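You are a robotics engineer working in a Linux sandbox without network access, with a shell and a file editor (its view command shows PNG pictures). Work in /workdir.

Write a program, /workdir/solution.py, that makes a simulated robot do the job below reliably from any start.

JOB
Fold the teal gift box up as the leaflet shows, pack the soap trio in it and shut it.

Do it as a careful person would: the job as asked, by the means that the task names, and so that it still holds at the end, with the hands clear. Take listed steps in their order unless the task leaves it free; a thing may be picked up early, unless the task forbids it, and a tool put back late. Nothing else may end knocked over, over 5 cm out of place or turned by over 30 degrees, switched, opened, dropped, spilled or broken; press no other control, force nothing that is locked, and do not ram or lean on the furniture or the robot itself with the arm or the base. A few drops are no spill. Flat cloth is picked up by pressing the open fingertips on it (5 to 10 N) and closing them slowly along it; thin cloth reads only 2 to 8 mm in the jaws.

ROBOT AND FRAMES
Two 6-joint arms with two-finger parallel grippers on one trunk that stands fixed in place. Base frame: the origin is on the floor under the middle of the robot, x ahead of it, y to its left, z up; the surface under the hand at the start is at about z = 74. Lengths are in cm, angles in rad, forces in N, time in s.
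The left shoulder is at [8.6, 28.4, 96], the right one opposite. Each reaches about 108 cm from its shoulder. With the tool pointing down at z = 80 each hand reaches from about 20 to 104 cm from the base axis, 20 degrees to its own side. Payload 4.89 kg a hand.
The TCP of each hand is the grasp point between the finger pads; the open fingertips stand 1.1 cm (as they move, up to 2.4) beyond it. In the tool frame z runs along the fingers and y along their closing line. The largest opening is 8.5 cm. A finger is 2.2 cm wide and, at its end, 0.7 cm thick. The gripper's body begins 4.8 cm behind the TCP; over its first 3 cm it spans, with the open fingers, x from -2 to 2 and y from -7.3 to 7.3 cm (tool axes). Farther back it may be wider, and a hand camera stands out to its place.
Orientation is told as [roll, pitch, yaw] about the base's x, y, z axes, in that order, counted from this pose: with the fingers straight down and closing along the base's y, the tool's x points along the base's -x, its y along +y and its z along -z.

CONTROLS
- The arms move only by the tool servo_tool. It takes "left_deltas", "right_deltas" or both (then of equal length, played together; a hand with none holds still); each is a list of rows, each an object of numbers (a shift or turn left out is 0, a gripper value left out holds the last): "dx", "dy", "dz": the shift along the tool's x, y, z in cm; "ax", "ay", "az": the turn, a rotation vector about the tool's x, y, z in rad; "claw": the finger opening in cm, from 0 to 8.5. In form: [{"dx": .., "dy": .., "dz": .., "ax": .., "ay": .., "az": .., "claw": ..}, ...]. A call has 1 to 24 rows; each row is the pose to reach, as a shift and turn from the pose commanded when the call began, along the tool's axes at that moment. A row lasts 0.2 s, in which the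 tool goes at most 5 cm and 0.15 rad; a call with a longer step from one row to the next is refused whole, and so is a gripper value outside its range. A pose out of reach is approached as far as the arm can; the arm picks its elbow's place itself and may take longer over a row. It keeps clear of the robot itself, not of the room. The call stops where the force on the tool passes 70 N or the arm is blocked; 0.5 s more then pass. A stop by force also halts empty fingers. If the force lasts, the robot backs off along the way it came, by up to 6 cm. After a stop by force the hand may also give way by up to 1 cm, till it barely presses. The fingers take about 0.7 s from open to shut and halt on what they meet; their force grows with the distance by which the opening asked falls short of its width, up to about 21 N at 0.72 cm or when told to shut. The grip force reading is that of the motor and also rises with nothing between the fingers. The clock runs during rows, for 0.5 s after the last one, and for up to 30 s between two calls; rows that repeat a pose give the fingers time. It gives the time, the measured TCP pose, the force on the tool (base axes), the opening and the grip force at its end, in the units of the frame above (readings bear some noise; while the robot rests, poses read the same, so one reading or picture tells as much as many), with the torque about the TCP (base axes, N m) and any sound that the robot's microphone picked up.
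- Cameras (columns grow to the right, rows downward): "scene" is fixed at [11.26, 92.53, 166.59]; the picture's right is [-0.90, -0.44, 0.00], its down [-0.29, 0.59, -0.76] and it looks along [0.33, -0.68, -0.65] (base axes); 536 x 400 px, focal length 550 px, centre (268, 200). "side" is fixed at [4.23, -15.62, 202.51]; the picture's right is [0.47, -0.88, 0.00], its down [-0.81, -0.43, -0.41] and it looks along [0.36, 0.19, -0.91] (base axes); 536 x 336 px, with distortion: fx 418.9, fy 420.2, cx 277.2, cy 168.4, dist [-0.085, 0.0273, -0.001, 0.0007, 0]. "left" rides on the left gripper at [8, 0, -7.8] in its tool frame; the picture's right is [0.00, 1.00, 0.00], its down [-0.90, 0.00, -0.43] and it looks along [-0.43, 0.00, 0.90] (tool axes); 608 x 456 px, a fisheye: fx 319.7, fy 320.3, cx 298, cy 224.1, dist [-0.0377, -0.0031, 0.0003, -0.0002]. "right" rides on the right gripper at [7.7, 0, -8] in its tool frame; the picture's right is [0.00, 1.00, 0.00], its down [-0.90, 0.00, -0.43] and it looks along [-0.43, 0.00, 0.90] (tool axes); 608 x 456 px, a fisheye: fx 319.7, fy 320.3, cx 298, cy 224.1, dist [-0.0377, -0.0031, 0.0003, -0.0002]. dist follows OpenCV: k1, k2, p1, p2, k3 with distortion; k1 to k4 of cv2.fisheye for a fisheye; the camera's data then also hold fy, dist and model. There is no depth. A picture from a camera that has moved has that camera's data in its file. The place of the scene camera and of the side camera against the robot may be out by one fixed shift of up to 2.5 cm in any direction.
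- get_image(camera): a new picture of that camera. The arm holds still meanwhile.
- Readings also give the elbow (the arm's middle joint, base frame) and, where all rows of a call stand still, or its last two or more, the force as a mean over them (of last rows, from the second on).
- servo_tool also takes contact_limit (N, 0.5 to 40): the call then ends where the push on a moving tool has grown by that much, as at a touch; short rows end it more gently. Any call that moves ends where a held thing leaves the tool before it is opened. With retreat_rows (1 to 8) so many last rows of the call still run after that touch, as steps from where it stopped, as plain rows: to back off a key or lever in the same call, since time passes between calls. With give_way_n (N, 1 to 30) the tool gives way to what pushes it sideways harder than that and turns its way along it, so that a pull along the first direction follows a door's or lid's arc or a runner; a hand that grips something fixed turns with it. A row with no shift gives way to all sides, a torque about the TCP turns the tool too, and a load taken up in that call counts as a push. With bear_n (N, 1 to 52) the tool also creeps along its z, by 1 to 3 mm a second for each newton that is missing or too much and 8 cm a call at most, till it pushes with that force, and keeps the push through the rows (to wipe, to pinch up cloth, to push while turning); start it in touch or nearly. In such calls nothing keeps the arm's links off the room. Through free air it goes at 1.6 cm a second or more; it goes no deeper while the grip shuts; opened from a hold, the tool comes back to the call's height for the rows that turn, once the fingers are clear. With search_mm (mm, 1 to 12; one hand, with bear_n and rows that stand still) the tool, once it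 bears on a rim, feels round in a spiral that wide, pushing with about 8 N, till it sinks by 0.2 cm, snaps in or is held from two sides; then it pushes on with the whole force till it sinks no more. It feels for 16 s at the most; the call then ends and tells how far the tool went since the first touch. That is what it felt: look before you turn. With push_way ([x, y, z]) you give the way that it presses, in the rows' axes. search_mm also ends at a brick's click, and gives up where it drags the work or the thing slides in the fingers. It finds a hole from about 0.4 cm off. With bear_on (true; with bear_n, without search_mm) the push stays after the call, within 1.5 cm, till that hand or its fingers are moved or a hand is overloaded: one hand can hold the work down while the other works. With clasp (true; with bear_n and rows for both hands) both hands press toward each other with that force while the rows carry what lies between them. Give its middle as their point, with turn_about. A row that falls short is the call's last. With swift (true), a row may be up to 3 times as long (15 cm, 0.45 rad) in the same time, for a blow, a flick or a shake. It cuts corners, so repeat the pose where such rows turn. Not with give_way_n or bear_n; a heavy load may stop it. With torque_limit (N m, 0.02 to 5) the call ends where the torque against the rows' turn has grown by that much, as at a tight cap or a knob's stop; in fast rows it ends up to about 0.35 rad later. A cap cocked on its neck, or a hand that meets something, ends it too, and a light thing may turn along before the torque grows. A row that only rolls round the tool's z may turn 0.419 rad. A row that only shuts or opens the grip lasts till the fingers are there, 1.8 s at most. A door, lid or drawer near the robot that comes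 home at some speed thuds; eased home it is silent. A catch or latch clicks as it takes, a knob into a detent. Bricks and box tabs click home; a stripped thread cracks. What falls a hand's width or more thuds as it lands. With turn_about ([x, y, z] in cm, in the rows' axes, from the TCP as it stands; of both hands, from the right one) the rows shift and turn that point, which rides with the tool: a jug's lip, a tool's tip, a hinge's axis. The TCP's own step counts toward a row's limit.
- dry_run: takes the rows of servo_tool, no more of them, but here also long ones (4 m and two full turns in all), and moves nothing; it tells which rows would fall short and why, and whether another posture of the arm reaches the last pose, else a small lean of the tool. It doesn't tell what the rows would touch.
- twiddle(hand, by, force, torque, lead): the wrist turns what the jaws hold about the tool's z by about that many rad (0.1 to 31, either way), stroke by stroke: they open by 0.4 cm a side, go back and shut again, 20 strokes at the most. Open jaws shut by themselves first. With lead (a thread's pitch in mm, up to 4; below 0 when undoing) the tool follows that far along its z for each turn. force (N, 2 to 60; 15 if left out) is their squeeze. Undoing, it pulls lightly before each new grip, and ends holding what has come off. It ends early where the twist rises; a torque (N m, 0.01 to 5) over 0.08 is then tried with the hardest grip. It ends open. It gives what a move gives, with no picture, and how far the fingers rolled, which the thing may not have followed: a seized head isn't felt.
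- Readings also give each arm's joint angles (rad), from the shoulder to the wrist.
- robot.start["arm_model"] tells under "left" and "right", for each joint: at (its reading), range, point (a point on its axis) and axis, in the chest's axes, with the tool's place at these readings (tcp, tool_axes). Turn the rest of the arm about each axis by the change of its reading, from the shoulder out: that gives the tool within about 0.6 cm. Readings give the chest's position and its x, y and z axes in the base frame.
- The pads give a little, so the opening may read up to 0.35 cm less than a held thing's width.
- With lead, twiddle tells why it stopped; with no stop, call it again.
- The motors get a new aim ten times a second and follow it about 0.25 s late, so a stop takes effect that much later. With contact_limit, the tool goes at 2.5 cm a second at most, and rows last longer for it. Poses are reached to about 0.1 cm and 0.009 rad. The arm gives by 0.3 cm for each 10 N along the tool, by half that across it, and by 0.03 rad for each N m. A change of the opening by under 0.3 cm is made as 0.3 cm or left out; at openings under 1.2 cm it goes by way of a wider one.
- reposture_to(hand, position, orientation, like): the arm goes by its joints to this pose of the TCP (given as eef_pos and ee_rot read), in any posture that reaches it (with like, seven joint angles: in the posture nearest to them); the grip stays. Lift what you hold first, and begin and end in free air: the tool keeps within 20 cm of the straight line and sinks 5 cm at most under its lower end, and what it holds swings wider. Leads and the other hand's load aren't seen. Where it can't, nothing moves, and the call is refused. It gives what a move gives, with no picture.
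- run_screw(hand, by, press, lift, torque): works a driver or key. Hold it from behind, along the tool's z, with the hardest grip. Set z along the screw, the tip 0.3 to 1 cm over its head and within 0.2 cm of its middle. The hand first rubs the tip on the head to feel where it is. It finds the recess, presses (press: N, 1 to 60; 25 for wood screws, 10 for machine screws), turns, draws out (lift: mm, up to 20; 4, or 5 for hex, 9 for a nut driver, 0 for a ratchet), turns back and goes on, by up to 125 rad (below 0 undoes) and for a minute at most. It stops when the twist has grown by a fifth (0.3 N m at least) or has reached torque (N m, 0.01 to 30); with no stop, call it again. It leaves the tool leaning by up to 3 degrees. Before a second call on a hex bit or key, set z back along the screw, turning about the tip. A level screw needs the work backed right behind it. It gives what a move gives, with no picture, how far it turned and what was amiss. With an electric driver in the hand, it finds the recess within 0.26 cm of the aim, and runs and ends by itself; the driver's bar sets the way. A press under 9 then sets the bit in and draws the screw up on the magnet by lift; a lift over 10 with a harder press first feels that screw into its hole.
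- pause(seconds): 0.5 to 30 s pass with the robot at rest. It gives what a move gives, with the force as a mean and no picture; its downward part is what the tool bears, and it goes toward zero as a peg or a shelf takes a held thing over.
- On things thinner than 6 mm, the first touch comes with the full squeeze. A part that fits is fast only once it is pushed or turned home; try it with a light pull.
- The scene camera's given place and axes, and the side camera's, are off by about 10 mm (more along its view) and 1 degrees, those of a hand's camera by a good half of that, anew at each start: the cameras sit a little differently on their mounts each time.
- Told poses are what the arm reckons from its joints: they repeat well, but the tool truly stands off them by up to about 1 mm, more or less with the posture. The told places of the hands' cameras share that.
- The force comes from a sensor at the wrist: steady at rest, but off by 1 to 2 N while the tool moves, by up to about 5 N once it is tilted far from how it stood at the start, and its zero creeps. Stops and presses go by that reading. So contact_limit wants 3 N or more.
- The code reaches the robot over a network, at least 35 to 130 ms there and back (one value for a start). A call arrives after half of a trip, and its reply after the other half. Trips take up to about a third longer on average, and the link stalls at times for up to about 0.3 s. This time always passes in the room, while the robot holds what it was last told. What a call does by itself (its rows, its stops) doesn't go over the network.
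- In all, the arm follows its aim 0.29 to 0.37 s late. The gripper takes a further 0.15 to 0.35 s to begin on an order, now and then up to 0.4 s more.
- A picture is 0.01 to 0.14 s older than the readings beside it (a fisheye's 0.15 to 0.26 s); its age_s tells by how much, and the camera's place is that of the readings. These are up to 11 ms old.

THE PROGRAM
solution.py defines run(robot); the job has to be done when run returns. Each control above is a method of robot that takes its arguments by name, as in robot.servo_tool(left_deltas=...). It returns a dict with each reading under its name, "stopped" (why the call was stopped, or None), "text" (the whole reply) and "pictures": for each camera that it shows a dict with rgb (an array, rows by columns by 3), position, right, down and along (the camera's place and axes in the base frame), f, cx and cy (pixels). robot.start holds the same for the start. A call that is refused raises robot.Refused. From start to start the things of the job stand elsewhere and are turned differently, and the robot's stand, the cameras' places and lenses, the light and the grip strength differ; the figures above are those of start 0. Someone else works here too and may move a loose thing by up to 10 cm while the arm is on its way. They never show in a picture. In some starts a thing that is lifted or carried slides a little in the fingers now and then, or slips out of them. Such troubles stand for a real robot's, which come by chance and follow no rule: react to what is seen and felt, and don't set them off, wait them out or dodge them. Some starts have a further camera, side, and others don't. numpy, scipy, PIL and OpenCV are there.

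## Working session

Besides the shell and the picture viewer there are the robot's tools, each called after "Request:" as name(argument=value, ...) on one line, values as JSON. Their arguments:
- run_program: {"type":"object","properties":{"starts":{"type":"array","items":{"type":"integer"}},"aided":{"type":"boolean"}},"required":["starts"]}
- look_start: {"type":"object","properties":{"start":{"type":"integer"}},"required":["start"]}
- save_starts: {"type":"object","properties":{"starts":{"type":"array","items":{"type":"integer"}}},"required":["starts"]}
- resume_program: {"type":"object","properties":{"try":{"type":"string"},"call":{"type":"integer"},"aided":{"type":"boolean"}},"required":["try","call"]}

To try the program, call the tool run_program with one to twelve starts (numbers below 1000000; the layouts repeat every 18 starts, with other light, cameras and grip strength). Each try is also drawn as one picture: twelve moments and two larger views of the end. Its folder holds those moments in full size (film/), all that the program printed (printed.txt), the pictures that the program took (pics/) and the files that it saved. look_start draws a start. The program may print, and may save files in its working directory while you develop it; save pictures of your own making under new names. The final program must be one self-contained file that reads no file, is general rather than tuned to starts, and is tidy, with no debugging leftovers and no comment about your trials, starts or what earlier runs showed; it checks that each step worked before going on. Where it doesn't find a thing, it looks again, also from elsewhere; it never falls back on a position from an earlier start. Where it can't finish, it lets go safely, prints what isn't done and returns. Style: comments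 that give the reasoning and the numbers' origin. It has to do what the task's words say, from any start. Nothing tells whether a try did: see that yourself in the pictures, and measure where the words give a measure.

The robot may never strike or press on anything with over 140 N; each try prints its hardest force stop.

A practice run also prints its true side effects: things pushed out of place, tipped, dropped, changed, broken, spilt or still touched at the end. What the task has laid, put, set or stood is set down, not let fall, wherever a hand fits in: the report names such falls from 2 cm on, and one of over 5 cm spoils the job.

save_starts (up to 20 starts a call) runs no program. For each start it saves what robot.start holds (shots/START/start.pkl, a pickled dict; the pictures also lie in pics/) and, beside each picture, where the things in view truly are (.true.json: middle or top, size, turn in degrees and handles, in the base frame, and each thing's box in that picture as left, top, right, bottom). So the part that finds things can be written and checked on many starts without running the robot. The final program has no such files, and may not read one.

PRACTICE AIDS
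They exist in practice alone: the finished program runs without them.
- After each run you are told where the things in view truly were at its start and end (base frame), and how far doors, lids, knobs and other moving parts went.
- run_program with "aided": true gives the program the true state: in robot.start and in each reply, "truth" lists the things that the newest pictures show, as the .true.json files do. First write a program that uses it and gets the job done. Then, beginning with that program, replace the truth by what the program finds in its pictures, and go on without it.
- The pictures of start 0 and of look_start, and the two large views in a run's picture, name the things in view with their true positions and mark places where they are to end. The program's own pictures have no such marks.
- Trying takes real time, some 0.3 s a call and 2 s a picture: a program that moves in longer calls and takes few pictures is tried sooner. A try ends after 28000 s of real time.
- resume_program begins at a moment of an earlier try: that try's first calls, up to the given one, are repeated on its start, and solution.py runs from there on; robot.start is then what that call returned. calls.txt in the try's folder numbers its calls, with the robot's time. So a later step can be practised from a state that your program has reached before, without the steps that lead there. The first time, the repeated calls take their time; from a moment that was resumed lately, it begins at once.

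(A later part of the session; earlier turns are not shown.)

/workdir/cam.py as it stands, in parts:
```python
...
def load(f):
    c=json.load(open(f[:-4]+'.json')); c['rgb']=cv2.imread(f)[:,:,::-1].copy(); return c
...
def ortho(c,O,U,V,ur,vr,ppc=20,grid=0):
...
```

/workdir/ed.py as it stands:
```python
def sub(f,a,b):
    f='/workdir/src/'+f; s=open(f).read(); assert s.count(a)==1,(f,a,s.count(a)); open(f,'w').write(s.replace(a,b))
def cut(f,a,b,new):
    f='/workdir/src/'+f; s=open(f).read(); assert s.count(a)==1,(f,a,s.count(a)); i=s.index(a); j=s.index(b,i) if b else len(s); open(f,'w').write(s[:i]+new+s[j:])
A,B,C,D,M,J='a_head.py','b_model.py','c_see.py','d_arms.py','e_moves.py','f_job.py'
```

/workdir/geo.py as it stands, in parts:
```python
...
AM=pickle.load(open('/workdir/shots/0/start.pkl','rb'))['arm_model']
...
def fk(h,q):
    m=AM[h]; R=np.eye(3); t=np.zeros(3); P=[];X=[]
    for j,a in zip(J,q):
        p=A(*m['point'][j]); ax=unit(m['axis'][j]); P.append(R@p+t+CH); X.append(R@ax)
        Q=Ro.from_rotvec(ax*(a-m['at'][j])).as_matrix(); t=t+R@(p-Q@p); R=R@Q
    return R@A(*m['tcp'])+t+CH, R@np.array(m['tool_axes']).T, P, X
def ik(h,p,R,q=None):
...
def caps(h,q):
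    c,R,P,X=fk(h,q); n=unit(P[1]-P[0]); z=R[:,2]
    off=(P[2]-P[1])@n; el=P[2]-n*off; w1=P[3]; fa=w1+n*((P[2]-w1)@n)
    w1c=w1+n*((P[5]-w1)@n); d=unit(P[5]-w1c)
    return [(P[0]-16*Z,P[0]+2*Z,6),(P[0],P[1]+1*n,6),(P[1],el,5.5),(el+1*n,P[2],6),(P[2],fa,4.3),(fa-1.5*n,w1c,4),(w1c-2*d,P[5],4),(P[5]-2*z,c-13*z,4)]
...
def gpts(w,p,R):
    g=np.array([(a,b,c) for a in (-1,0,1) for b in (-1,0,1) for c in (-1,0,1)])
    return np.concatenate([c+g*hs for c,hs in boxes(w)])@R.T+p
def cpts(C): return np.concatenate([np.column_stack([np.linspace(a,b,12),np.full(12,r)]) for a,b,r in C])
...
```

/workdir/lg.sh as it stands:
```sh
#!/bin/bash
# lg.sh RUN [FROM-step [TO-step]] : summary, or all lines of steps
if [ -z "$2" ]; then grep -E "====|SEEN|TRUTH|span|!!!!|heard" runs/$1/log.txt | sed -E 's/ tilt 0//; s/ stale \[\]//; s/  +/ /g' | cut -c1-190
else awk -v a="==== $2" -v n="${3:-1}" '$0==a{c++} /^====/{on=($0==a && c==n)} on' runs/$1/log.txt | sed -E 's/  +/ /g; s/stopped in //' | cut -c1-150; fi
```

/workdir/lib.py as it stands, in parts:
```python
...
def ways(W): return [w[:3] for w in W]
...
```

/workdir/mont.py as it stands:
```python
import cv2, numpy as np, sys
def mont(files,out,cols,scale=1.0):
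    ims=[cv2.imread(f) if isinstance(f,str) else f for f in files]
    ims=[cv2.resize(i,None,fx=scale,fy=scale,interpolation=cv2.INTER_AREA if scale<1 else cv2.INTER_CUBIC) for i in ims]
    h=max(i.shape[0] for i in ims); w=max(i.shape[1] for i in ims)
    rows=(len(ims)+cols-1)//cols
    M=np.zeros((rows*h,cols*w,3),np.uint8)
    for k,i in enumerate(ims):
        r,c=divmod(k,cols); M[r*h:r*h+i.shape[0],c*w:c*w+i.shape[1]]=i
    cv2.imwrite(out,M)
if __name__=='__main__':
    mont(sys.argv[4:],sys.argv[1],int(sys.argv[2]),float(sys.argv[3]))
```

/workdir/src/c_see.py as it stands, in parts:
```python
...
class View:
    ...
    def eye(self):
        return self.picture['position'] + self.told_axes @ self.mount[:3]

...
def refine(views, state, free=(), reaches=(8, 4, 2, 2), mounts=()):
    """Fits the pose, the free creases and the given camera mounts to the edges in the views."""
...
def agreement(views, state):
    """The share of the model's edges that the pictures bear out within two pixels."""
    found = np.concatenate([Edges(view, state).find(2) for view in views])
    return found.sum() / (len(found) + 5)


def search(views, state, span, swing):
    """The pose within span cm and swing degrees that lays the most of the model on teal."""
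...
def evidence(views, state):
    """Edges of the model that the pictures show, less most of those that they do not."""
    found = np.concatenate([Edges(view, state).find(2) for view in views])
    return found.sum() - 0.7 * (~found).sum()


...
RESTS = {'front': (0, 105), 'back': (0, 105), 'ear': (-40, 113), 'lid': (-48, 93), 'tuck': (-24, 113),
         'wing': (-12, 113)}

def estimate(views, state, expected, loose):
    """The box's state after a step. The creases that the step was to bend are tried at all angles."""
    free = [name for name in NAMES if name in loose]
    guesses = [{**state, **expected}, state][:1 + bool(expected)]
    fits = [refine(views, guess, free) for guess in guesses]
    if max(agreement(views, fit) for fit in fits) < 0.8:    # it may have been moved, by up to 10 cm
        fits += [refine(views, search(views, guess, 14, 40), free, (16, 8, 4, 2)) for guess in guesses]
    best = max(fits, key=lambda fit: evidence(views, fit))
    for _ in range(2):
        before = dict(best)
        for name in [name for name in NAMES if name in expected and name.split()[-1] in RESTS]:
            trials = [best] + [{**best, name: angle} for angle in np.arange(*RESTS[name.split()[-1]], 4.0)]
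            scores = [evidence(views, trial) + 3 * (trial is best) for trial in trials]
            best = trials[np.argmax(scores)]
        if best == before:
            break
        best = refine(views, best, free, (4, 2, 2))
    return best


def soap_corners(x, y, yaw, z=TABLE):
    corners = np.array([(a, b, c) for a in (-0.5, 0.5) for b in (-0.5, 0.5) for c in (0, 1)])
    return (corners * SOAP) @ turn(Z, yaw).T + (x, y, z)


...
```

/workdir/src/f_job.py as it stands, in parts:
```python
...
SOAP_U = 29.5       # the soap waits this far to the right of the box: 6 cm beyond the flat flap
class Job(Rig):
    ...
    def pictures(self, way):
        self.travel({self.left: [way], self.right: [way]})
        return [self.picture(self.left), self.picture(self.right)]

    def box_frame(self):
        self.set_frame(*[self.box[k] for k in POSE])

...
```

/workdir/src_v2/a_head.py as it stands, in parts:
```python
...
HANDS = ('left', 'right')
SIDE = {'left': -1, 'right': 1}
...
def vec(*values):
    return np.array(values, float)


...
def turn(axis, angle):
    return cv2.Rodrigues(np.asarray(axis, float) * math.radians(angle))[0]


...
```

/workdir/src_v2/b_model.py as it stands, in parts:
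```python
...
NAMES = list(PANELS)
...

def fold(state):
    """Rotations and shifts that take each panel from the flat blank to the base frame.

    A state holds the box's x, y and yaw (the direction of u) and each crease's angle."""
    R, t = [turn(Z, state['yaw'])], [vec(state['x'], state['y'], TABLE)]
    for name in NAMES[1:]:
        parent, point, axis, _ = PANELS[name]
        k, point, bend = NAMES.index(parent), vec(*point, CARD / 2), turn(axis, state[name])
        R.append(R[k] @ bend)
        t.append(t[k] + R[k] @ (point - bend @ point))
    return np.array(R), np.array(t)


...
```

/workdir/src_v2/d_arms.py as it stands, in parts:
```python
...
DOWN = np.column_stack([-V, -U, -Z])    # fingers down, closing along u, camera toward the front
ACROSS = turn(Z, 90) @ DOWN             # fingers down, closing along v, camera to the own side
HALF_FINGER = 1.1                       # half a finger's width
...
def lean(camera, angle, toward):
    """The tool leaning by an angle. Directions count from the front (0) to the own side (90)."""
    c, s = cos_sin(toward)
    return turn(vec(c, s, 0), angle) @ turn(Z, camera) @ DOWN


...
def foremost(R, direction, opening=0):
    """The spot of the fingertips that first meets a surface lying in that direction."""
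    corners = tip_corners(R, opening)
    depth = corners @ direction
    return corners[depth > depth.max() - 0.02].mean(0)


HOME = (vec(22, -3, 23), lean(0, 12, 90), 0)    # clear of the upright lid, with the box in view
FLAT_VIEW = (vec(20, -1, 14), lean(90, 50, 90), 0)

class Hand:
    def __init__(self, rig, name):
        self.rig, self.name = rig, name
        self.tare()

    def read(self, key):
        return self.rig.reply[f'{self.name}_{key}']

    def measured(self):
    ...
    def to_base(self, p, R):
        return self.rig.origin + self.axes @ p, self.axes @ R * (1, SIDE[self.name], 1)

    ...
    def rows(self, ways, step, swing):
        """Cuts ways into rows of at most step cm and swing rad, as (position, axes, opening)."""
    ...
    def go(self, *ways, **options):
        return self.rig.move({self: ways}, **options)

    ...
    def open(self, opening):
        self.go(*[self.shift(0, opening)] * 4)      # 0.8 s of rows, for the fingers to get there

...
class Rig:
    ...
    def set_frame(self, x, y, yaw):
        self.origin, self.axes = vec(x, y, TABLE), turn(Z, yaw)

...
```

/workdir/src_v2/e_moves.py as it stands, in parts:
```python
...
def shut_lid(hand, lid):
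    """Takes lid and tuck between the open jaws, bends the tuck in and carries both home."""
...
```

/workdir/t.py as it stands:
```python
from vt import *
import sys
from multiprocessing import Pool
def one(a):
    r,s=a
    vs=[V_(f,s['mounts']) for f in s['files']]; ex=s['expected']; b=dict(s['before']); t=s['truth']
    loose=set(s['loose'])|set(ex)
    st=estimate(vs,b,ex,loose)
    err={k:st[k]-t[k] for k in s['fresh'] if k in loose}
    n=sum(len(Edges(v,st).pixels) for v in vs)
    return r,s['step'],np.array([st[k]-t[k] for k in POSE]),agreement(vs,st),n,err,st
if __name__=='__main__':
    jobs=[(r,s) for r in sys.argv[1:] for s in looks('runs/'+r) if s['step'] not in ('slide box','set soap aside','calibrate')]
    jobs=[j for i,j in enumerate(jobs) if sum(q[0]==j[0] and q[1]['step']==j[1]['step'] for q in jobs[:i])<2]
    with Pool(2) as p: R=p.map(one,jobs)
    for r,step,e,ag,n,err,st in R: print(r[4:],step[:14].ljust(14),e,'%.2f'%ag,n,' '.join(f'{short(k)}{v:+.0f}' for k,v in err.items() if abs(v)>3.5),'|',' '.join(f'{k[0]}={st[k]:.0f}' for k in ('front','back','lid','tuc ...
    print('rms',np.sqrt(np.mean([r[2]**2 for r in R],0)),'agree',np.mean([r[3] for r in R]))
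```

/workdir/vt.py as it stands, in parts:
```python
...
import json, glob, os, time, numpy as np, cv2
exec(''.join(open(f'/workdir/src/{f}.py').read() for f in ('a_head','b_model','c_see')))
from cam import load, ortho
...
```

View /workdir/v/a.png

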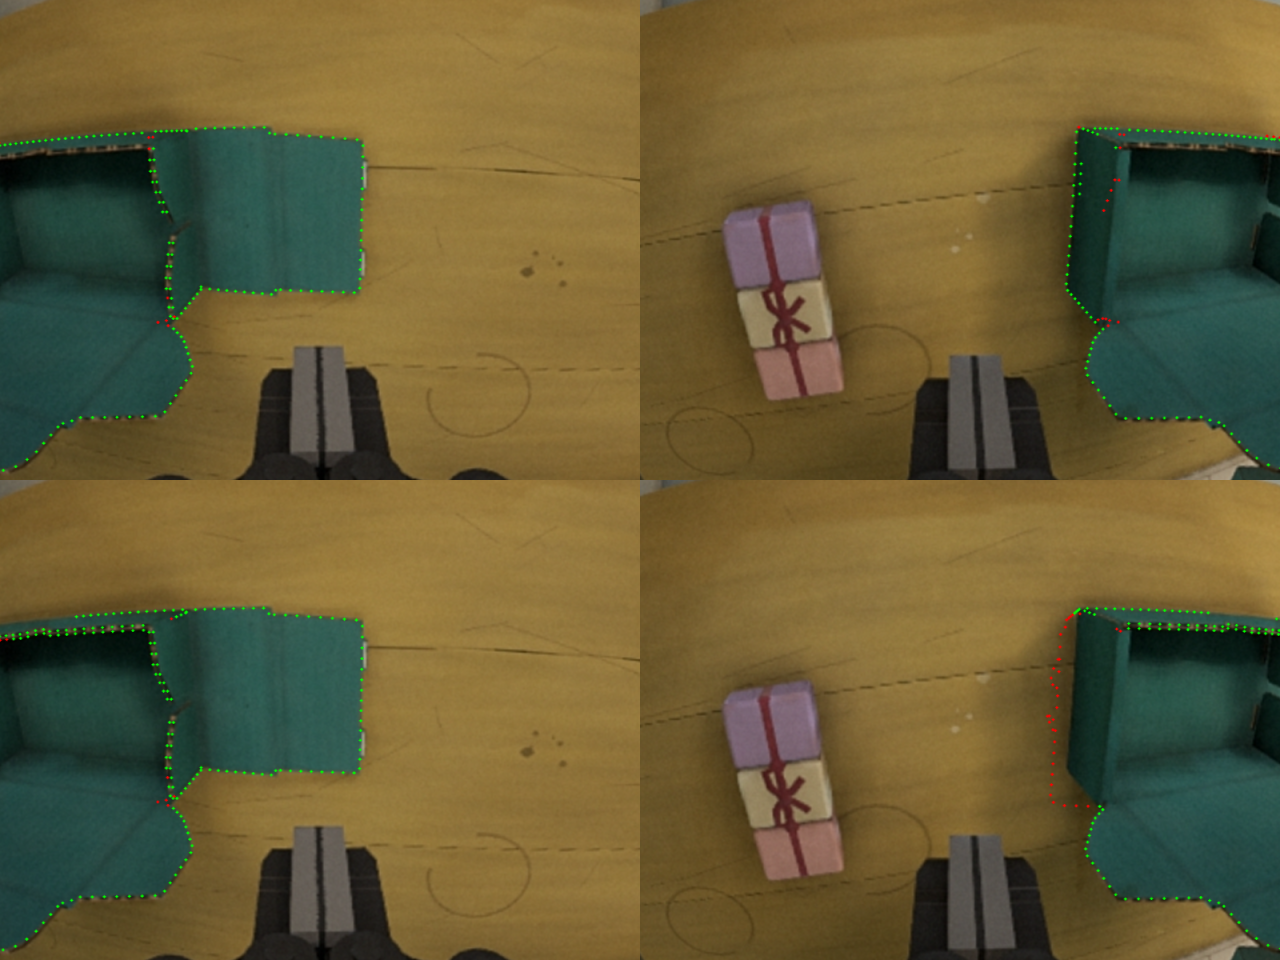

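```bash
cd /workdir && python3 - <<'E'
from ed import *
cut(C,"def estimate(","def soap_corners",'''def sweep(views, state, creases, free):
    """Tries creases at all their angles, since a fit keeps to the edges that it starts near."""
    for _ in range(2):
        before = state
        for name in creases:
            angles = np.arange(*RESTS[name.split()[-1]], 4.0)
            trials = [state] + [{**state, name: angle} for angle in angles]
            state = max(trials, key=lambda trial: evidence(views, trial) + 3 * (trial is trials[0]))
        if state is before:
            break
        state = refine(views, state, free, (4, 2, 2))
    return state


def estimate(views, state, expected, loose):
    """The box's state after a step, which may have reached the expected angles or done nothing."""
    free = [name for name in NAMES if name in loose]
    bent = [name for name in NAMES if name in expected and name.split()[-1] in RESTS]
    guesses = [{**state, **expected}, state][:1 + bool(expected)]
    fits = [refine(views, guess, free) for guess in guesses]
    if max(agreement(views, fit) for fit in fits) < 0.8:    # it may have been moved, by up to 10 cm
        fits += [refine(views, search(views, guess, 14, 40), free, (16, 8, 4, 2))
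                 for guess in guesses]
    fits = sorted(fits, key=lambda fit: evidence(views, fit))[-2:]
    return max((sweep(views, fit, bent, free) for fit in fits), key=lambda fit: evidence(views, fit))


''')
E
time python3 t.py 062_start15 062_start7 062_start13 2>&1 | cut -c1-170 | grep -v "0\.9. ...  |"; ./lg.sh 062_start8 "right wing" | cut -c1-230; grep -A3 '!!!!' runs/062_start8/log.txt | cut -c1-400; grep -n "blocked" runs/062_start8/printed.txt runs/062_start6/printed.txt | cut -c1-600
```

```text
start15 left ears      [-0.    0.03  0.03] 0.89 566  | f=85 b=80 l=1 t=-0
start15 right side wal [0.06 0.01 0.14] 0.91 524 Rfe-5 | f=90 b=90 l=0 t=1
start15 right side wal [0.   0.04 0.12] 0.88 544  | f=90 b=88 l=-2 t=-1
start15 left side wall [ 0.02  0.01 -0.2 ] 0.92 401 Lt-46 Li-4 | f=90 b=89 l=-1 t=-1
start15 left side wall [0.05 0.02 0.2 ] 0.86 418 Lt-49 Li-5 | f=90 b=90 l=-2 t=-3
start15 tuck flap      [0.02 0.02 0.04] 0.89 425  | f=90 b=90 l=-6 t=67
start15 shut lid       [-0.04  0.03 -0.01] 0.92 337 lid-7 | f=90 b=90 l=84 t=89
start7 left side wall [ 0.11 -0.06 -0.29] 0.92 393 Lt-50 | f=89 b=91 l=-3 t=-0
start7 shut lid       [ 0.05 -0.05  0.31] 0.92 362 lid-6 | f=90 b=90 l=85 t=88
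start13 left ears      [-0.07  0.08 -0.08] 0.90 593 Lfe+6 | f=88 b=84 l=0 t=-0
start13 right side wal [-0.03  0.08 -0.2 ] 0.90 501 Lfe+6 Rt-44 Ri-4 | f=89 b=89 l=-2 t=-1
start13 left side wall [-0.01  0.07 -0.14] 0.93 390 Lt-54 | f=90 b=91 l=-2 t=-1
start13 shut lid       [-0.11  0.05  0.09] 0.91 357 lid-7 | f=90 b=90 l=84 t=88
rms [0.05 0.05 0.17] agree 0.9246978364729418
==== right wing
 [397] hold_wall:643 l p=[ 8.96 -3.26 11.28] F=[-0. -0.3 0. ] w=3.01 
 [398] hold_wall:644 l p=[ 8.95 -3.17 5.68] F=[0.2 0.5 1. ] w=3.01 
 [399] hold_wall:647 l p=[ 8.95 -3.19 5.68] F=[ 0.6 -0.8 0.2] w=0.94 
 [400] hold_wall:648 l p=[ 8.94 -3.18 5.67] F=[ 0.2 -4.6 19.4] w=0.94 
[402] confirm (54.62 -2.67 -94.9) fr truth (54.63 -2.77 -94.7) fr
 [403] bend_wing:944 r p=[22.84 8.96 19.06] F=[-2.1 0.4 1.7] w=0.0 row 8 (right hand): the arm was blocked; the commanded pose is now the measured
!!!! Setback('row 8 (right hand): the arm was blocked; the commanded pose is now the measured one')
 [404] let_go:1397 r p=[22.83 8.98 19.08] F=[-1.8 0.3 1.5] w=0.0 
 [405] let_go:1399 r p=[22.86 8.58 19.05] F=[-2.2 1.1 2. ] w=0.0 row 2 (right hand): the arm was blocked (forearm on something outside); the com
er().attempt(name,*a)
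 ~~~~~~~~~~~~~~~^^^^^^^^^
 File "solution.py", line 1407, in attempt
 self.let_go()
 ~~~~~~~~~~~^^
 File "solution.py", line 1502, in let_go
 log('!!!!',repr(sys.exc_info()[1])[:150]); super().let_go()
 ~~~~~~~~~~~~~~^^
 File "solution.py", line 1399, in let_go
 hand.travel((p, R), ((*p[:2], max(p[2], 24)), R))
 ~~~~~~~~~~~^^^^^^^^^^^^^^^^^^^^^^^^^^^^^^^^^^^^^^
 File "solution.py", line 520, in travel
 self.go(*ways, step=4)
 ~~~~~~~^^^^^^^^^^^^^^^
 File "solution.py", line 516, in go
 return self.rig.move({self: ways}, **options)
 ~~~~~~~~~~~~~^^^^^^^^^^^^^^^^^^^^^^^^^
 File "solution.py", line 584, in move
 raise Setback(stopped)
<run_path>.Setback: row 2 (right hand): the arm was blocked (forearm on something outside); the commanded pose is now the measured one

!!!! Setback('stopped in row 8 (right hand): the arm was blocked; the commanded pose is now the measured one')
  [404] let_go:1397 r p=[22.83  8.98 19.08] F=[-1.8  0.3  1.5] w=0.0  
  [405] let_go:1399 r p=[22.86  8.58 19.05] F=[-2.2  1.1  2. ] w=0.0  stopped in row 2 (right hand): the arm was blocked (forearm on something outside); the com
er().attempt(name,*a)
--
    log('!!!!',repr(sys.exc_info()[1])[:150]); super().let_go()
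                                               ~~~~~~~~~~~~~~^^
  File "solution.py", line 1399, in let_go
    hand.travel((p, R), ((*p[:2], max(p[2], 24)), R))
runs/062_start8/printed.txt:1:right wing: stopped in row 8 (right hand): the arm was blocked; the commanded pose is now the measured one
runs/062_start8/printed.txt:2:FAILED Setback('stopped in row 2 (right hand): the arm was blocked (forearm on something outside); the commanded pose is now the measured one')
runs/062_start6/printed.txt:1:right wing: stopped in row 5 (right hand): the arm was blocked; the commanded pose is now the measured one
runs/062_start6/printed.txt:2:FAILED Setback('stopped in row 2 (right hand): the arm was blocked; the commanded pose is now the measured one')
real	0m51.271s
user	1m40.052s
sys	0m0.477s
```

```bash
cd /workdir && ls runs/062_start8 runs/062_start8/film; python3 - <<'E'
import cv2,glob
from mont import mont
o=[]
for r in ('062_start8','062_start6'):
    fs=sorted(glob.glob(f'runs/{r}/film/*'))
    o+=[cv2.resize(cv2.imread(f),(640,480)) for f in fs[-2:]]
mont(o,'v/a.png',2,1)
E
tail -3 runs/062_start8/calls.txt | cut -c1-400
```

```text
runs/062_start8:
calls.txt
film
film.png
log.txt
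pics
printed.txt
snap.jsonl
solution.py

runs/062_start8/film:
00_0s.png
01_26s.png
02_63s.png
03_84s.png
04_132s.png
05_170s.png
06_236s.png
07_304s.png
08_428s.png
09_531s.png
10_691s.png
11_756s.png
403 753.9 s servo_tool
404 755.3 s servo_tool
405 756.2 s servo_tool
```

View /workdir/v/a.png

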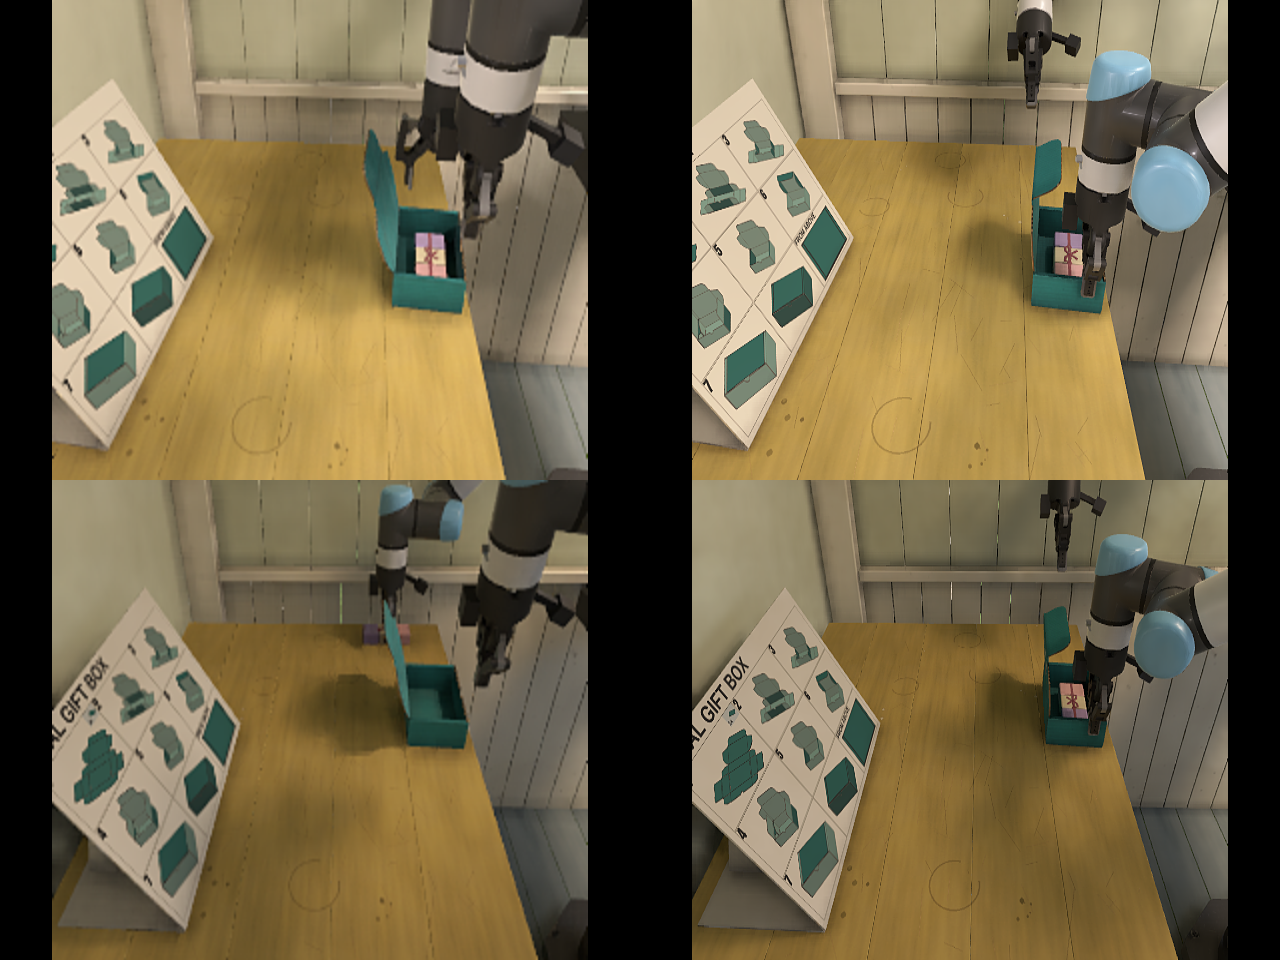

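```bash
cd /workdir && cat cam.py | head -50; cat > t7.py <<'E'
from geo import *
import geo
exec(''.join(open(f'/workdir/src/{f}.py').read() for f in ('a_head','b_model')).replace('def fold','def fold_'))
exec(open('/workdir/src/d_arms.py').read().split('class Hand')[0])
np.set_printoptions(suppress=True,precision=1,linewidth=200)
def arm(h,O,yaw,p,R):
    ax=turn(Z,yaw)*(SIDE[h],1,1); P=vec(*O,74)+ax@vec(*p); Rb=ax@R*(1,SIDE[h],1)
    q,e,lim=ik(h,P,Rb); C=caps(h,q); S=cpts(C[2:]); 
    return q,e,lim,C,S
if __name__=='__main__':
    for O,yaw,p,lid in (((54.62,-2.67),-94.9,(22.84,8.96,19.06),-3),):
        R=turn(U,lid)@lean(0,60,90)
        q,e,lim,C,S=arm('right',O,yaw,p,R); print(q,e,lim)
        for a,b,r in C: print(a,b,r)
E
python3 t7.py; ./lg.sh 062_start6 "right wing" | sed -n 6,8p
```

```text
import numpy as np, cv2, json
def load(f):
    c=json.load(open(f[:-4]+'.json')); c['rgb']=cv2.imread(f)[:,:,::-1].copy(); return c
def project(c,P):
    d=np.asarray(P,float)-np.array(c['position'])
    x=d@np.array(c['right']);y=d@np.array(c['down']);z=d@np.array(c['along'])
    if c.get('model')=='fisheye':
        r=np.hypot(x,y); t=np.arctan2(r,z); k=c['dist']; t2=t*t
        td=t*(1+t2*(k[0]+t2*(k[1]+t2*(k[2]+t2*k[3])))); s=td/np.maximum(r,1e-9); a,b=x*s,y*s
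    else:
        a,b=x/z,y/z
        if 'dist' in c:
            k1,k2,p1,p2,k3=c['dist']; r2=a*a+b*b; s=1+r2*(k1+r2*(k2+r2*k3))
            a,b=a*s+2*p1*a*b+p2*(r2+2*a*a),b*s+p1*(r2+2*b*b)+2*p2*a*b
    return np.stack([c['cx']+c['f']*a,c['cy']+c.get('fy',c['f'])*b],-1)
def ortho(c,O,U,V,ur,vr,ppc=20,grid=0):
    us=np.arange(ur[0],ur[1],1/ppc); vs=np.arange(vr[1],vr[0],-1/ppc)
    P=np.array(O)+us[None,:,None]*np.array(U)+vs[:,None,None]*np.array(V)
    q=project(c,P).astype(np.float32)
    im=cv2.remap(c['rgb'],q[...,0],q[...,1],cv2.INTER_CUBIC)[:,:,::-1].copy()
    if grid:
        ov=im.copy()
        for u in range(int(np.ceil(ur[0])),int(ur[1])+1,grid):
            x=int(round((u-ur[0])*ppc)); cv2.line(ov,(x,0),(x,im.shape[0]),(0,255,255) if u%5==0 else (255,255,255),1)
            if u%5==0: cv2.putText(im,str(u),(x+2,12),0,.45,(0,0,255),2)
        for v in range(int(np.ceil(vr[0])),int(vr[1])+1,grid):
            y=int(round((vr[1]-v)*ppc)); cv2.line(ov,(0,y),(im.shape[1],y),(0,255,255) if v%5==0 else (255,255,255),1)
            if v%5==0: cv2.putText(im,str(v),(2,y-2),0,.45,(0,0,255),2)
        im=cv2.addWeighted(im,.75,ov,.25,0)
    return im
[-0.3  0.4  1.9  1.8  0.6 -0.5] 1.8034841682300573e-14 0.9166647617519419
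[  6. -42.  80.] [  6. -42.  98.] 6
[  6. -42.  96.] [ 11.  -28.1  96. ] 6
[ 10.6 -29.   96. ] [ 24.7 -34.  135.8] 5.5
[ 25.  -33.  135.8] [ 20.3 -46.3 135.8] 6
[ 20.3 -46.3 135.8] [ 47.7 -56.1 109.5] 4.3
[ 47.2 -57.5 109.5] [ 54.8 -36.3 109.5] 4
[ 53.7 -35.9 111.2] [ 60.9 -38.5 100.2] 4
[ 60.8 -40.2 101.2] [ 61.  -37.4  99.6] 4
[412] confirm (65.51 -10.25 -93.9) f truth (65.53 -10.28 -93.5) f
 [413] bend_wing:944 r p=[22.08 2.95 21.18] F=[-0.5 0.1 -0.9] w=0.0 row 5 (right hand): the arm was blocked; the commanded pose is now the measured
!!!! Setback('row 5 (right hand): the arm was blocked; the commanded pose is now the measured one')
```

```bash
cd /workdir && cat > t8.py <<'E'
from cam import *
from mont import mont
o=[]
for n in range(18):
    c=load(f'shots/{n}/pics/000_scene.png')
    im=ortho(c,(0,0,74),(0,-1,0),(1,0,0),(-70,100),(0,125),2)
    for y in range(-60,101,20):
        x=int((y+70)*2); cv2.line(im,(x,0),(x,250),(0,0,255) if y==60 else (255,255,255),1)
    cv2.putText(im,str(n),(5,20),0,.7,(0,0,255),2); o.append(im)
mont(o,'v/a.png',4,1)
E
python3 t8.py
```

```text
(no output)
```

View /workdir/v/a.png

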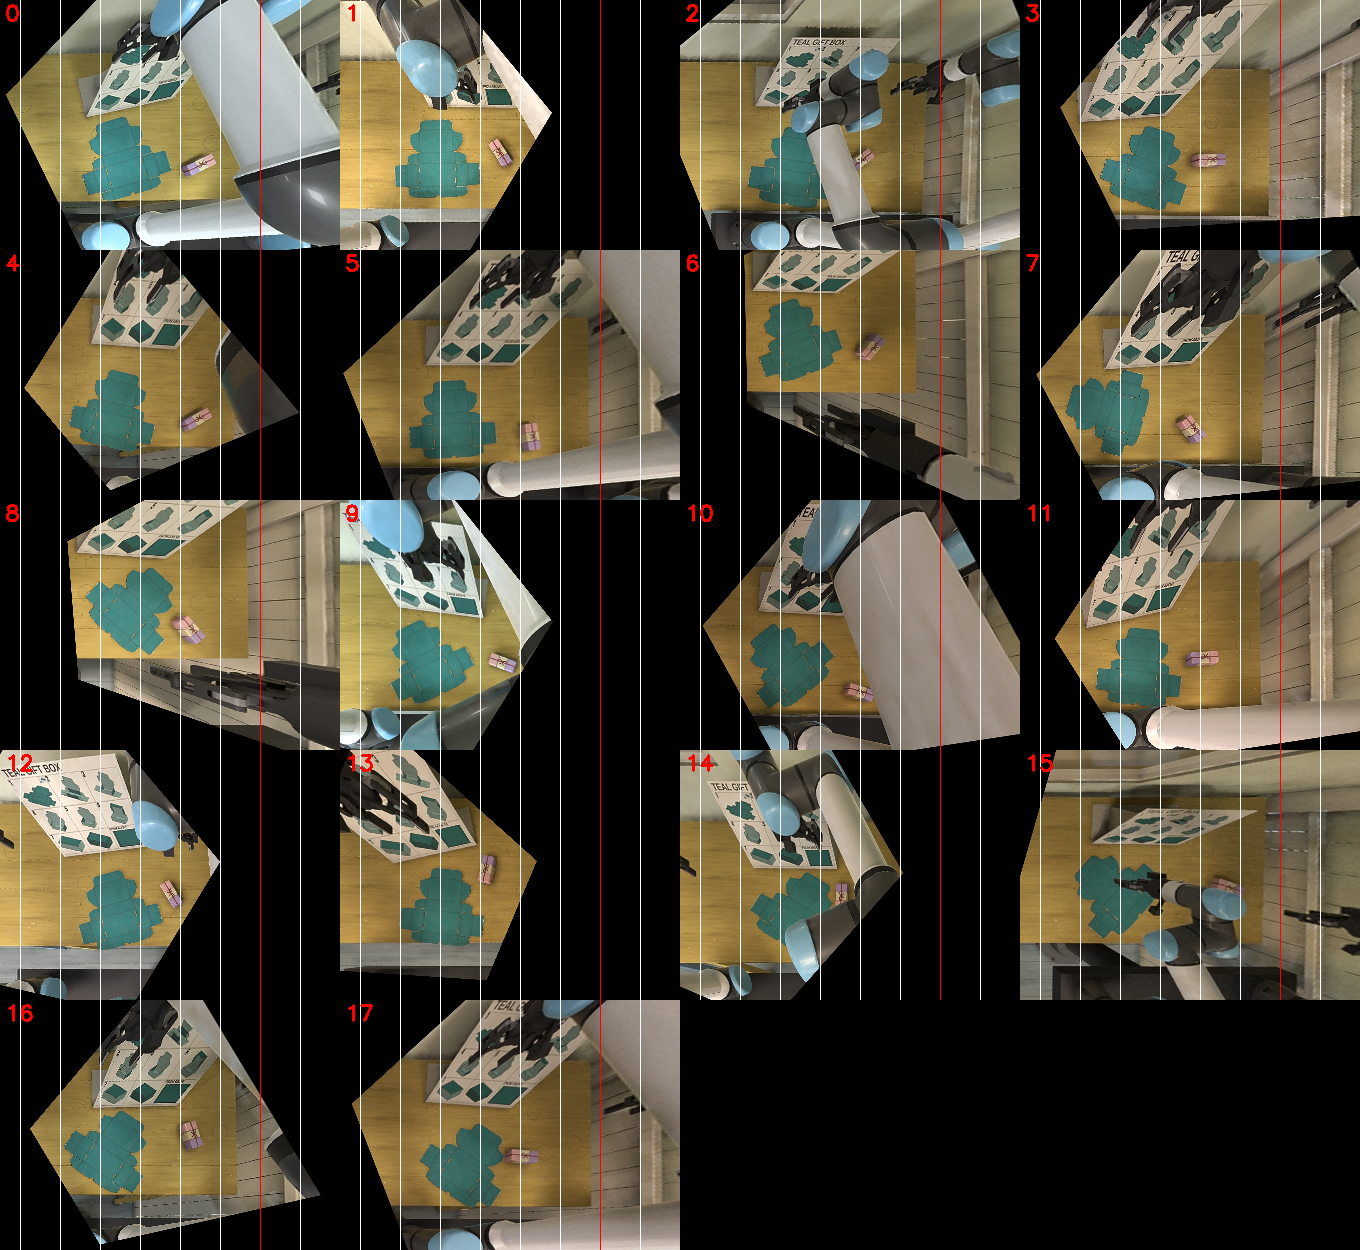

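```bash
cd /workdir && cat > t8.py <<'E'
from cam import *
from mont import mont
import glob,itertools,sys
o=[]
for r in ('062_start8','062_start6','062_start7','062_start1','062_start4','062_start15','062_start13'):
    fs=sorted(glob.glob(f'runs/{r}/pics/*right.png'))[:14]; C=[load(f) for f in fs]
    best=[]
    for Y in np.arange(-85,-50,1.):
        G=[]
        for c in C:
            im=ortho(c,(0,Y,0),(1,0,0),(0,0,1),(10,110),(30,100),3).astype(np.float32)
            g=im.mean(2); ok=(g>25)&(im[...,0]>0.62*im[...,2])&(im[...,1]<1.15*im[...,2]); ok=cv2.erode(np.uint8(ok),np.ones((9,9)))
            d=np.clip((cv2.GaussianBlur(g,(0,0),1)-cv2.GaussianBlur(g,(0,0),3))/(g+10),-.1,.1)*ok; G.append((d,ok,c))
        s=n=0
        for (a,oa,ca),(b,ob,cb) in itertools.combinations(G,2):
            if np.linalg.norm(np.subtract(ca['position'],cb['position']))>10: s+=(a*b).sum(); n+=((a*a*ob).sum()*(b*b*oa).sum())**.5
        best.append((s/(n+1e-9),Y))
    print(r,[(round(float(s),2),float(y)) for s,y in sorted(best)[::-1][:5]])
E
python3 t8.py
```

```text
062_start8 [(0.39, -61.0), (0.33, -60.0), (0.27, -62.0), (0.25, -59.0), (0.21, -58.0)]
062_start6 [(0.32, -61.0), (0.21, -62.0), (0.18, -60.0), (0.17, -58.0), (0.15, -59.0)]
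062_start7 [(0.24, -61.0), (0.2, -62.0), (0.18, -59.0), (0.18, -58.0), (0.18, -57.0)]
062_start1 [(0.19, -61.0), (0.19, -60.0), (0.17, -62.0), (0.16, -59.0), (0.14, -58.0)]
062_start4 [(0.23, -62.0), (0.22, -61.0), (0.21, -63.0), (0.2, -60.0), (0.17, -64.0)]
062_start15 [(0.36, -61.0), (0.36, -60.0), (0.34, -59.0), (0.33, -58.0), (0.32, -62.0)]
062_start13 [(0.2, -58.0), (0.19, -59.0), (0.18, -60.0), (0.17, -61.0), (0.16, -57.0)]
```

```bash
cd /workdir && cat > kin.py <<'E'
# kinematic replay of the steps: how near the arms come to the side wall, the table, the reach limit
import geo,sys,types
from geo import ik,fk,caps,cpts,AM,gpts
exec(''.join(open(f).read() for f in sorted(__import__('glob').glob('/workdir/src/[a-f]_*.py'))))
import pickle
np.set_printoptions(suppress=True,precision=1,linewidth=200)
START=pickle.load(open('/workdir/shots/0/start.pkl','rb'))
JJ=[0,1,3,4,5,6]
def step_ik(h,p,R,q):
    for _ in range(12):
        c,Rc,P,X=fk(h,q); e=np.r_[p-c,30*Rotation.from_matrix(R@Rc.T).as_rotvec()]
        if np.linalg.norm(e)<.02: break
        Jm=np.array([np.r_[np.cross(x,c-o),30*x] for o,x in zip(P,X)]).T
        q=q+np.linalg.solve(Jm.T@Jm+.5*np.eye(6),Jm.T@e)
    return q,np.linalg.norm(e)
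class Fake(Job):
    def __init__(s):
        super().__init__(types.SimpleNamespace(start=dict(START)))
        s.q={h:np.array([AM[h]['at'][j] for j in JJ]) for h in HANDS}; s.rec={}
    def wait(s,t): pass
    def confirm(s,h): s.box_frame()
    def picture(s,h): return None
    def move(s,ways,step=3,swing=.14,**o):
        f=sys._getframe(1)
        while f.f_code.co_name in ('move','go','travel','open','bear','call','go_gently'): f=f.f_back
        for hand in ways:
            for p,R,w in hand.rows(ways[hand],max(step,2),swing):
                P,Rb=hand.to_base(p,R); h=hand.name
                s.q[h],e=step_ik(h,P,Rb,s.q[h]); S=cpts(caps(h,s.q[h])[2:]); G=gpts(0,P,Rb)
                y=max((SIDE[h]*-S[:,1]+S[:,3]).max(),(SIDE[h]*-G[:,1]).max())
                r=s.rec.setdefault((s.tag,h),[0,'',0,9])
                if y>r[0]: r[:2]=y,f.f_code.co_name
                r[2]=max(r[2],e); r[3]=min(r[3],abs(np.sin(s.q[h][4])))
            hand.commanded=P,Rb
            s.reply={**s.reply,f'{h}_eef_pos':P,f'{h}_ee_rot':Rotation.from_matrix(Rb@np.diag([-1,1,-1])).as_euler('xyz')}
        return o.get('contact_limit')==3
def scoop(hand,edge,inward,force,length,R):
    p=vec(*edge,0)-0.8*inward-(foremost(R,-Z)+HALF_FINGER*inward); hand.go((p+6*Z,R),(p,R)); return vec(*edge,0)
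def play(x,y,yaw,only=None):
    j=Fake(); j.box.update(x=x,y=y,yaw=yaw)
    def do(tag,f,*a,**b):
        j.box.update(b); j.tag=tag; j.box_frame()
        if only and not any(o in tag for o in only): return
        f(*a); j.tag='look'; j.set_frame(x,y,np.clip(yaw,-100,-80)); j.pictures(HOME)
    do('home',j.pictures,HOME)
    do('front',j.front_wall); do('tuckh',j.tuck_handle); do('back',j.back_wall)
    do('rears',j.ears,'right'); do('lears',j.ears,'left'); do('square',j.square_walls)
    do('rside',j.side_wall,'right'); j.locked.add('right'); do('lside',j.side_wall,'left'); j.locked.add('left')
    do('open',j.lid_back); do('soap',lambda:j.right.go(((SOAP_U,3,15),ACROSS),((SOAP_U,3,4),DOWN),((20,-.5,4),ACROSS),((0,0,11),ACROSS)))
    do('tuck',j.tuck,lid=-21); do('rwing',j.wing,'right',lid=-5); do('lwing',j.wing,'left',lid=-11); do('shut',j.shut); do('flat',j.pictures,FLAT_VIEW)
    return j.rec
if __name__=='__main__':
    for P in eval(sys.argv[1]):
        rec=play(*P,only=sys.argv[2:])
        print(P,' '.join(f"{t}{'' if h=='right' else '(L)'}:{r[0]:.0f}"+(f'@{r[1]}' if r[0]>55 else '')+(f' UNREACH{r[2]:.1f}' if r[2]>.3 else '')+(f' sing{r[3]:.2f}' if r[3]<.35 else '') for (t,h),r in rec.items() if h=='right' or r[2]>.3 or r[3]<.35))
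E
time python3 kin.py "[(34,0,-90),(45,0,-90),(45,-3,-95),(54.5,-2.5,-90),(65.5,-10,-90)]"
```

```text
(34, 0, -90) home:49 look:52 front:53 tuckh:49 back:50 rears:52 lears:49 square:54 rside:51 lside:52 open:52 soap:48 tuck:54 rwing:58@bend_wing lwing:52 shut:50 flat:52
(45, 0, -90) home:48 look:53 front:49 tuckh:48 back:48 rears:51 lears:48 square:51 rside:51 lside:48 open:48 soap:48 tuck:49 rwing:59@bend_wing lwing:48 shut:48 flat:54
(45, -3, -95) home:48 look:54 front:49 tuckh:47 back:48 rears:55 lears:47 square:54 rside:53 lside:49 open:48 soap:50 tuck:50 rwing:61@bend_wing lwing:49 shut:48 flat:55@pictures
(54.5, -2.5, -90) home:48 look:56@pictures front:47 tuckh:47 back:47 rears:53 lears:47 square:53 rside:54 lside:47 open:48 soap:50 tuck:48 rwing:62@bend_wing lwing:47 shut:47 UNREACH3.4 flat:56@pictures
(65.5, -10, -90) home:54 look:62@pictures front:51 tuckh:52 UNREACH1.8 back:52 rears:60@bend_ear lears:53 square:59@pinned rside:60@close_side_wall lside:50 open:54 soap:56@<lambda> tuck:54 rwing:69@bend_wing lwing:50 shut:52 UNREACH30.0 flat:63@pictures
real	0m10.759s
user	0m10.876s
sys	0m0.072s
```

```bash
cd /workdir && cat > t8.py <<'E'
from cam import *
from mont import mont
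import glob
o=[]
for f in ('shots/8/pics/000_scene.png','shots/6/pics/000_scene.png','shots/3/pics/000_scene.png','shots/15/pics/000_scene.png'):
    im=ortho(load(f),(0,-61,0),(1,0,0),(0,0,1),(-10,140),(50,160),4)
    for z in range(60,160,20): cv2.putText(im,str(z),(0,(160-z)*4),0,.5,(0,0,255),1)
    for x in range(0,140,20): cv2.putText(im,str(x),((x+10)*4,12),0,.5,(0,0,255),1)
    o.append(im)
mont(o,'v/a.png',2,1)
E
python3 t8.py; cat > t9.py <<'E'
from kin import *
class Rec:
    def __init__(s): s.W=[]; s.rig=s; s.aim=(vec(0,0,0),DOWN)
    def go(s,*w,**o): s.W+=w
    travel=go
    def wait(s,t): pass
    def shift(s,d): return (s.W[-1][0]+d,s.W[-1][1])
r=Rec(); shut_lid(r,-11)
for w in r.W:
    p,R=w[:2]; o=''
    for O in ((45,0),(54.5,0),(65.5,0),(65.5,-8)):
        ax=turn(Z,-90); q,e,lim=ik('right',vec(*O,74)+ax@p,ax@R); o+=f' | {e:4.1f} el {q[2]:.2f}'
    print(p,'pitch %.0f'%math.degrees(math.atan2(R[1,2],-R[2,2])),o)
E
python3 t9.py
```

```text
[ 8.   8.9 25.5] pitch 0  |  0.0 el 1.67 |  0.0 el 1.42 |  0.0 el 1.04 |  0.0 el 1.18
[ 0.  10.9 22.5] pitch -51  |  0.0 el 0.72 | 107.9 el -11.63 | 27.5 el -31.36 |  9.6 el 12.59
[ 0.   9.6 19.5] pitch -51  |  0.0 el 0.84 |  1.0 el 1.11 | 11.7 el 27.04 | 25.3 el -0.04
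[ 0.   8.9 17.5] pitch -51  |  0.0 el 0.91 |  0.0 el 0.11 | 22.9 el 12.70 | 19.5 el -0.26
[ 0.   6.8 16.9] pitch -44  |  0.0 el 1.12 |  0.0 el 0.67 |  5.4 el 1.24 | 75.2 el 35.72
[ 0.   6.  16.4] pitch -41  |  0.0 el 1.19 |  0.0 el 0.78 | 123.7 el -10.22 |  0.2 el -0.01
[ 0.   5.3 16.3] pitch -32  |  0.0 el 1.34 |  0.0 el 1.00 |  0.0 el 0.24 |  0.0 el 0.62
[ 0.   2.8 16. ] pitch -19  |  0.0 el 1.58 |  0.0 el 1.31 |  0.0 el 0.88 |  0.0 el 1.07
[ 0.   1.  15.3] pitch -9  |  0.0 el 1.74 |  0.0 el 1.51 |  0.0 el 1.16 |  0.0 el 1.33
[ 0.  -0.6 14.4] pitch 1  |  0.0 el 1.89 |  0.0 el 1.68 |  0.0 el 1.39 |  0.0 el 1.54
[ 0.  -2.1 13.1] pitch 11  |  0.0 el 2.02 |  0.0 el 1.84 |  0.0 el 1.57 |  0.0 el 1.73
[ 0.  -3.1 12. ] pitch 19  |  0.0 el 2.11 |  0.0 el 1.94 |  0.0 el 1.70 |  0.0 el 1.85
[ 0.  -3.9 10.8] pitch 26  |  0.0 el 2.18 |  0.0 el 2.02 |  0.0 el 1.79 |  0.0 el 1.94
[ 0.  -4.4  9.8] pitch 32  |  0.0 el 2.22 |  0.0 el 2.07 |  0.0 el 1.85 |  0.0 el 2.01
[ 0.  -4.8  8.7] pitch 38  |  0.0 el 2.25 |  0.0 el 2.11 |  0.0 el 1.89 |  0.0 el 2.05
[ 0.  -4.9  9.2] pitch 18  |  0.0 el 2.15 |  0.0 el 1.98 |  0.0 el 1.74 |  0.0 el 1.90
[ 0.  -5.1  9.2] pitch 0  |  0.0 el 2.02 |  0.0 el 1.83 |  0.0 el 1.55 |  0.0 el 1.71
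[ 0.  -5.2  8.7] pitch -0  |  0.0 el 2.02 |  0.0 el 1.83 |  0.0 el 1.55 |  0.0 el 1.71
[ 0.  -5.3  8.1] pitch 0  |  0.0 el 2.02 |  0.0 el 1.83 |  0.0 el 1.56 |  0.0 el 1.71
[ 0.  -5.3  7.7] pitch 0  |  0.0 el 2.03 |  0.0 el 1.84 |  0.0 el 1.56 |  0.0 el 1.72
[ 0.  -5.3  7.4] pitch 0  |  0.0 el 2.03 |  0.0 el 1.84 |  0.0 el 1.56 |  0.0 el 1.72
[ 0.  -5.3  7.1] pitch -0  |  0.0 el 2.03 |  0.0 el 1.84 |  0.0 el 1.56 |  0.0 el 1.72
[ 0.  -5.3  7.6] pitch -0  |  0.0 el 2.03 |  0.0 el 1.84 |  0.0 el 1.56 |  0.0 el 1.72
[ 0.  -5.3  9.1] pitch -0  |  0.0 el 2.02 |  0.0 el 1.83 |  0.0 el 1.55 |  0.0 el 1.71
[ 0.  -5.3 17.1] pitch -0  |  0.0 el 1.94 |  0.0 el 1.75 |  0.0 el 1.48 |  0.0 el 1.63
```

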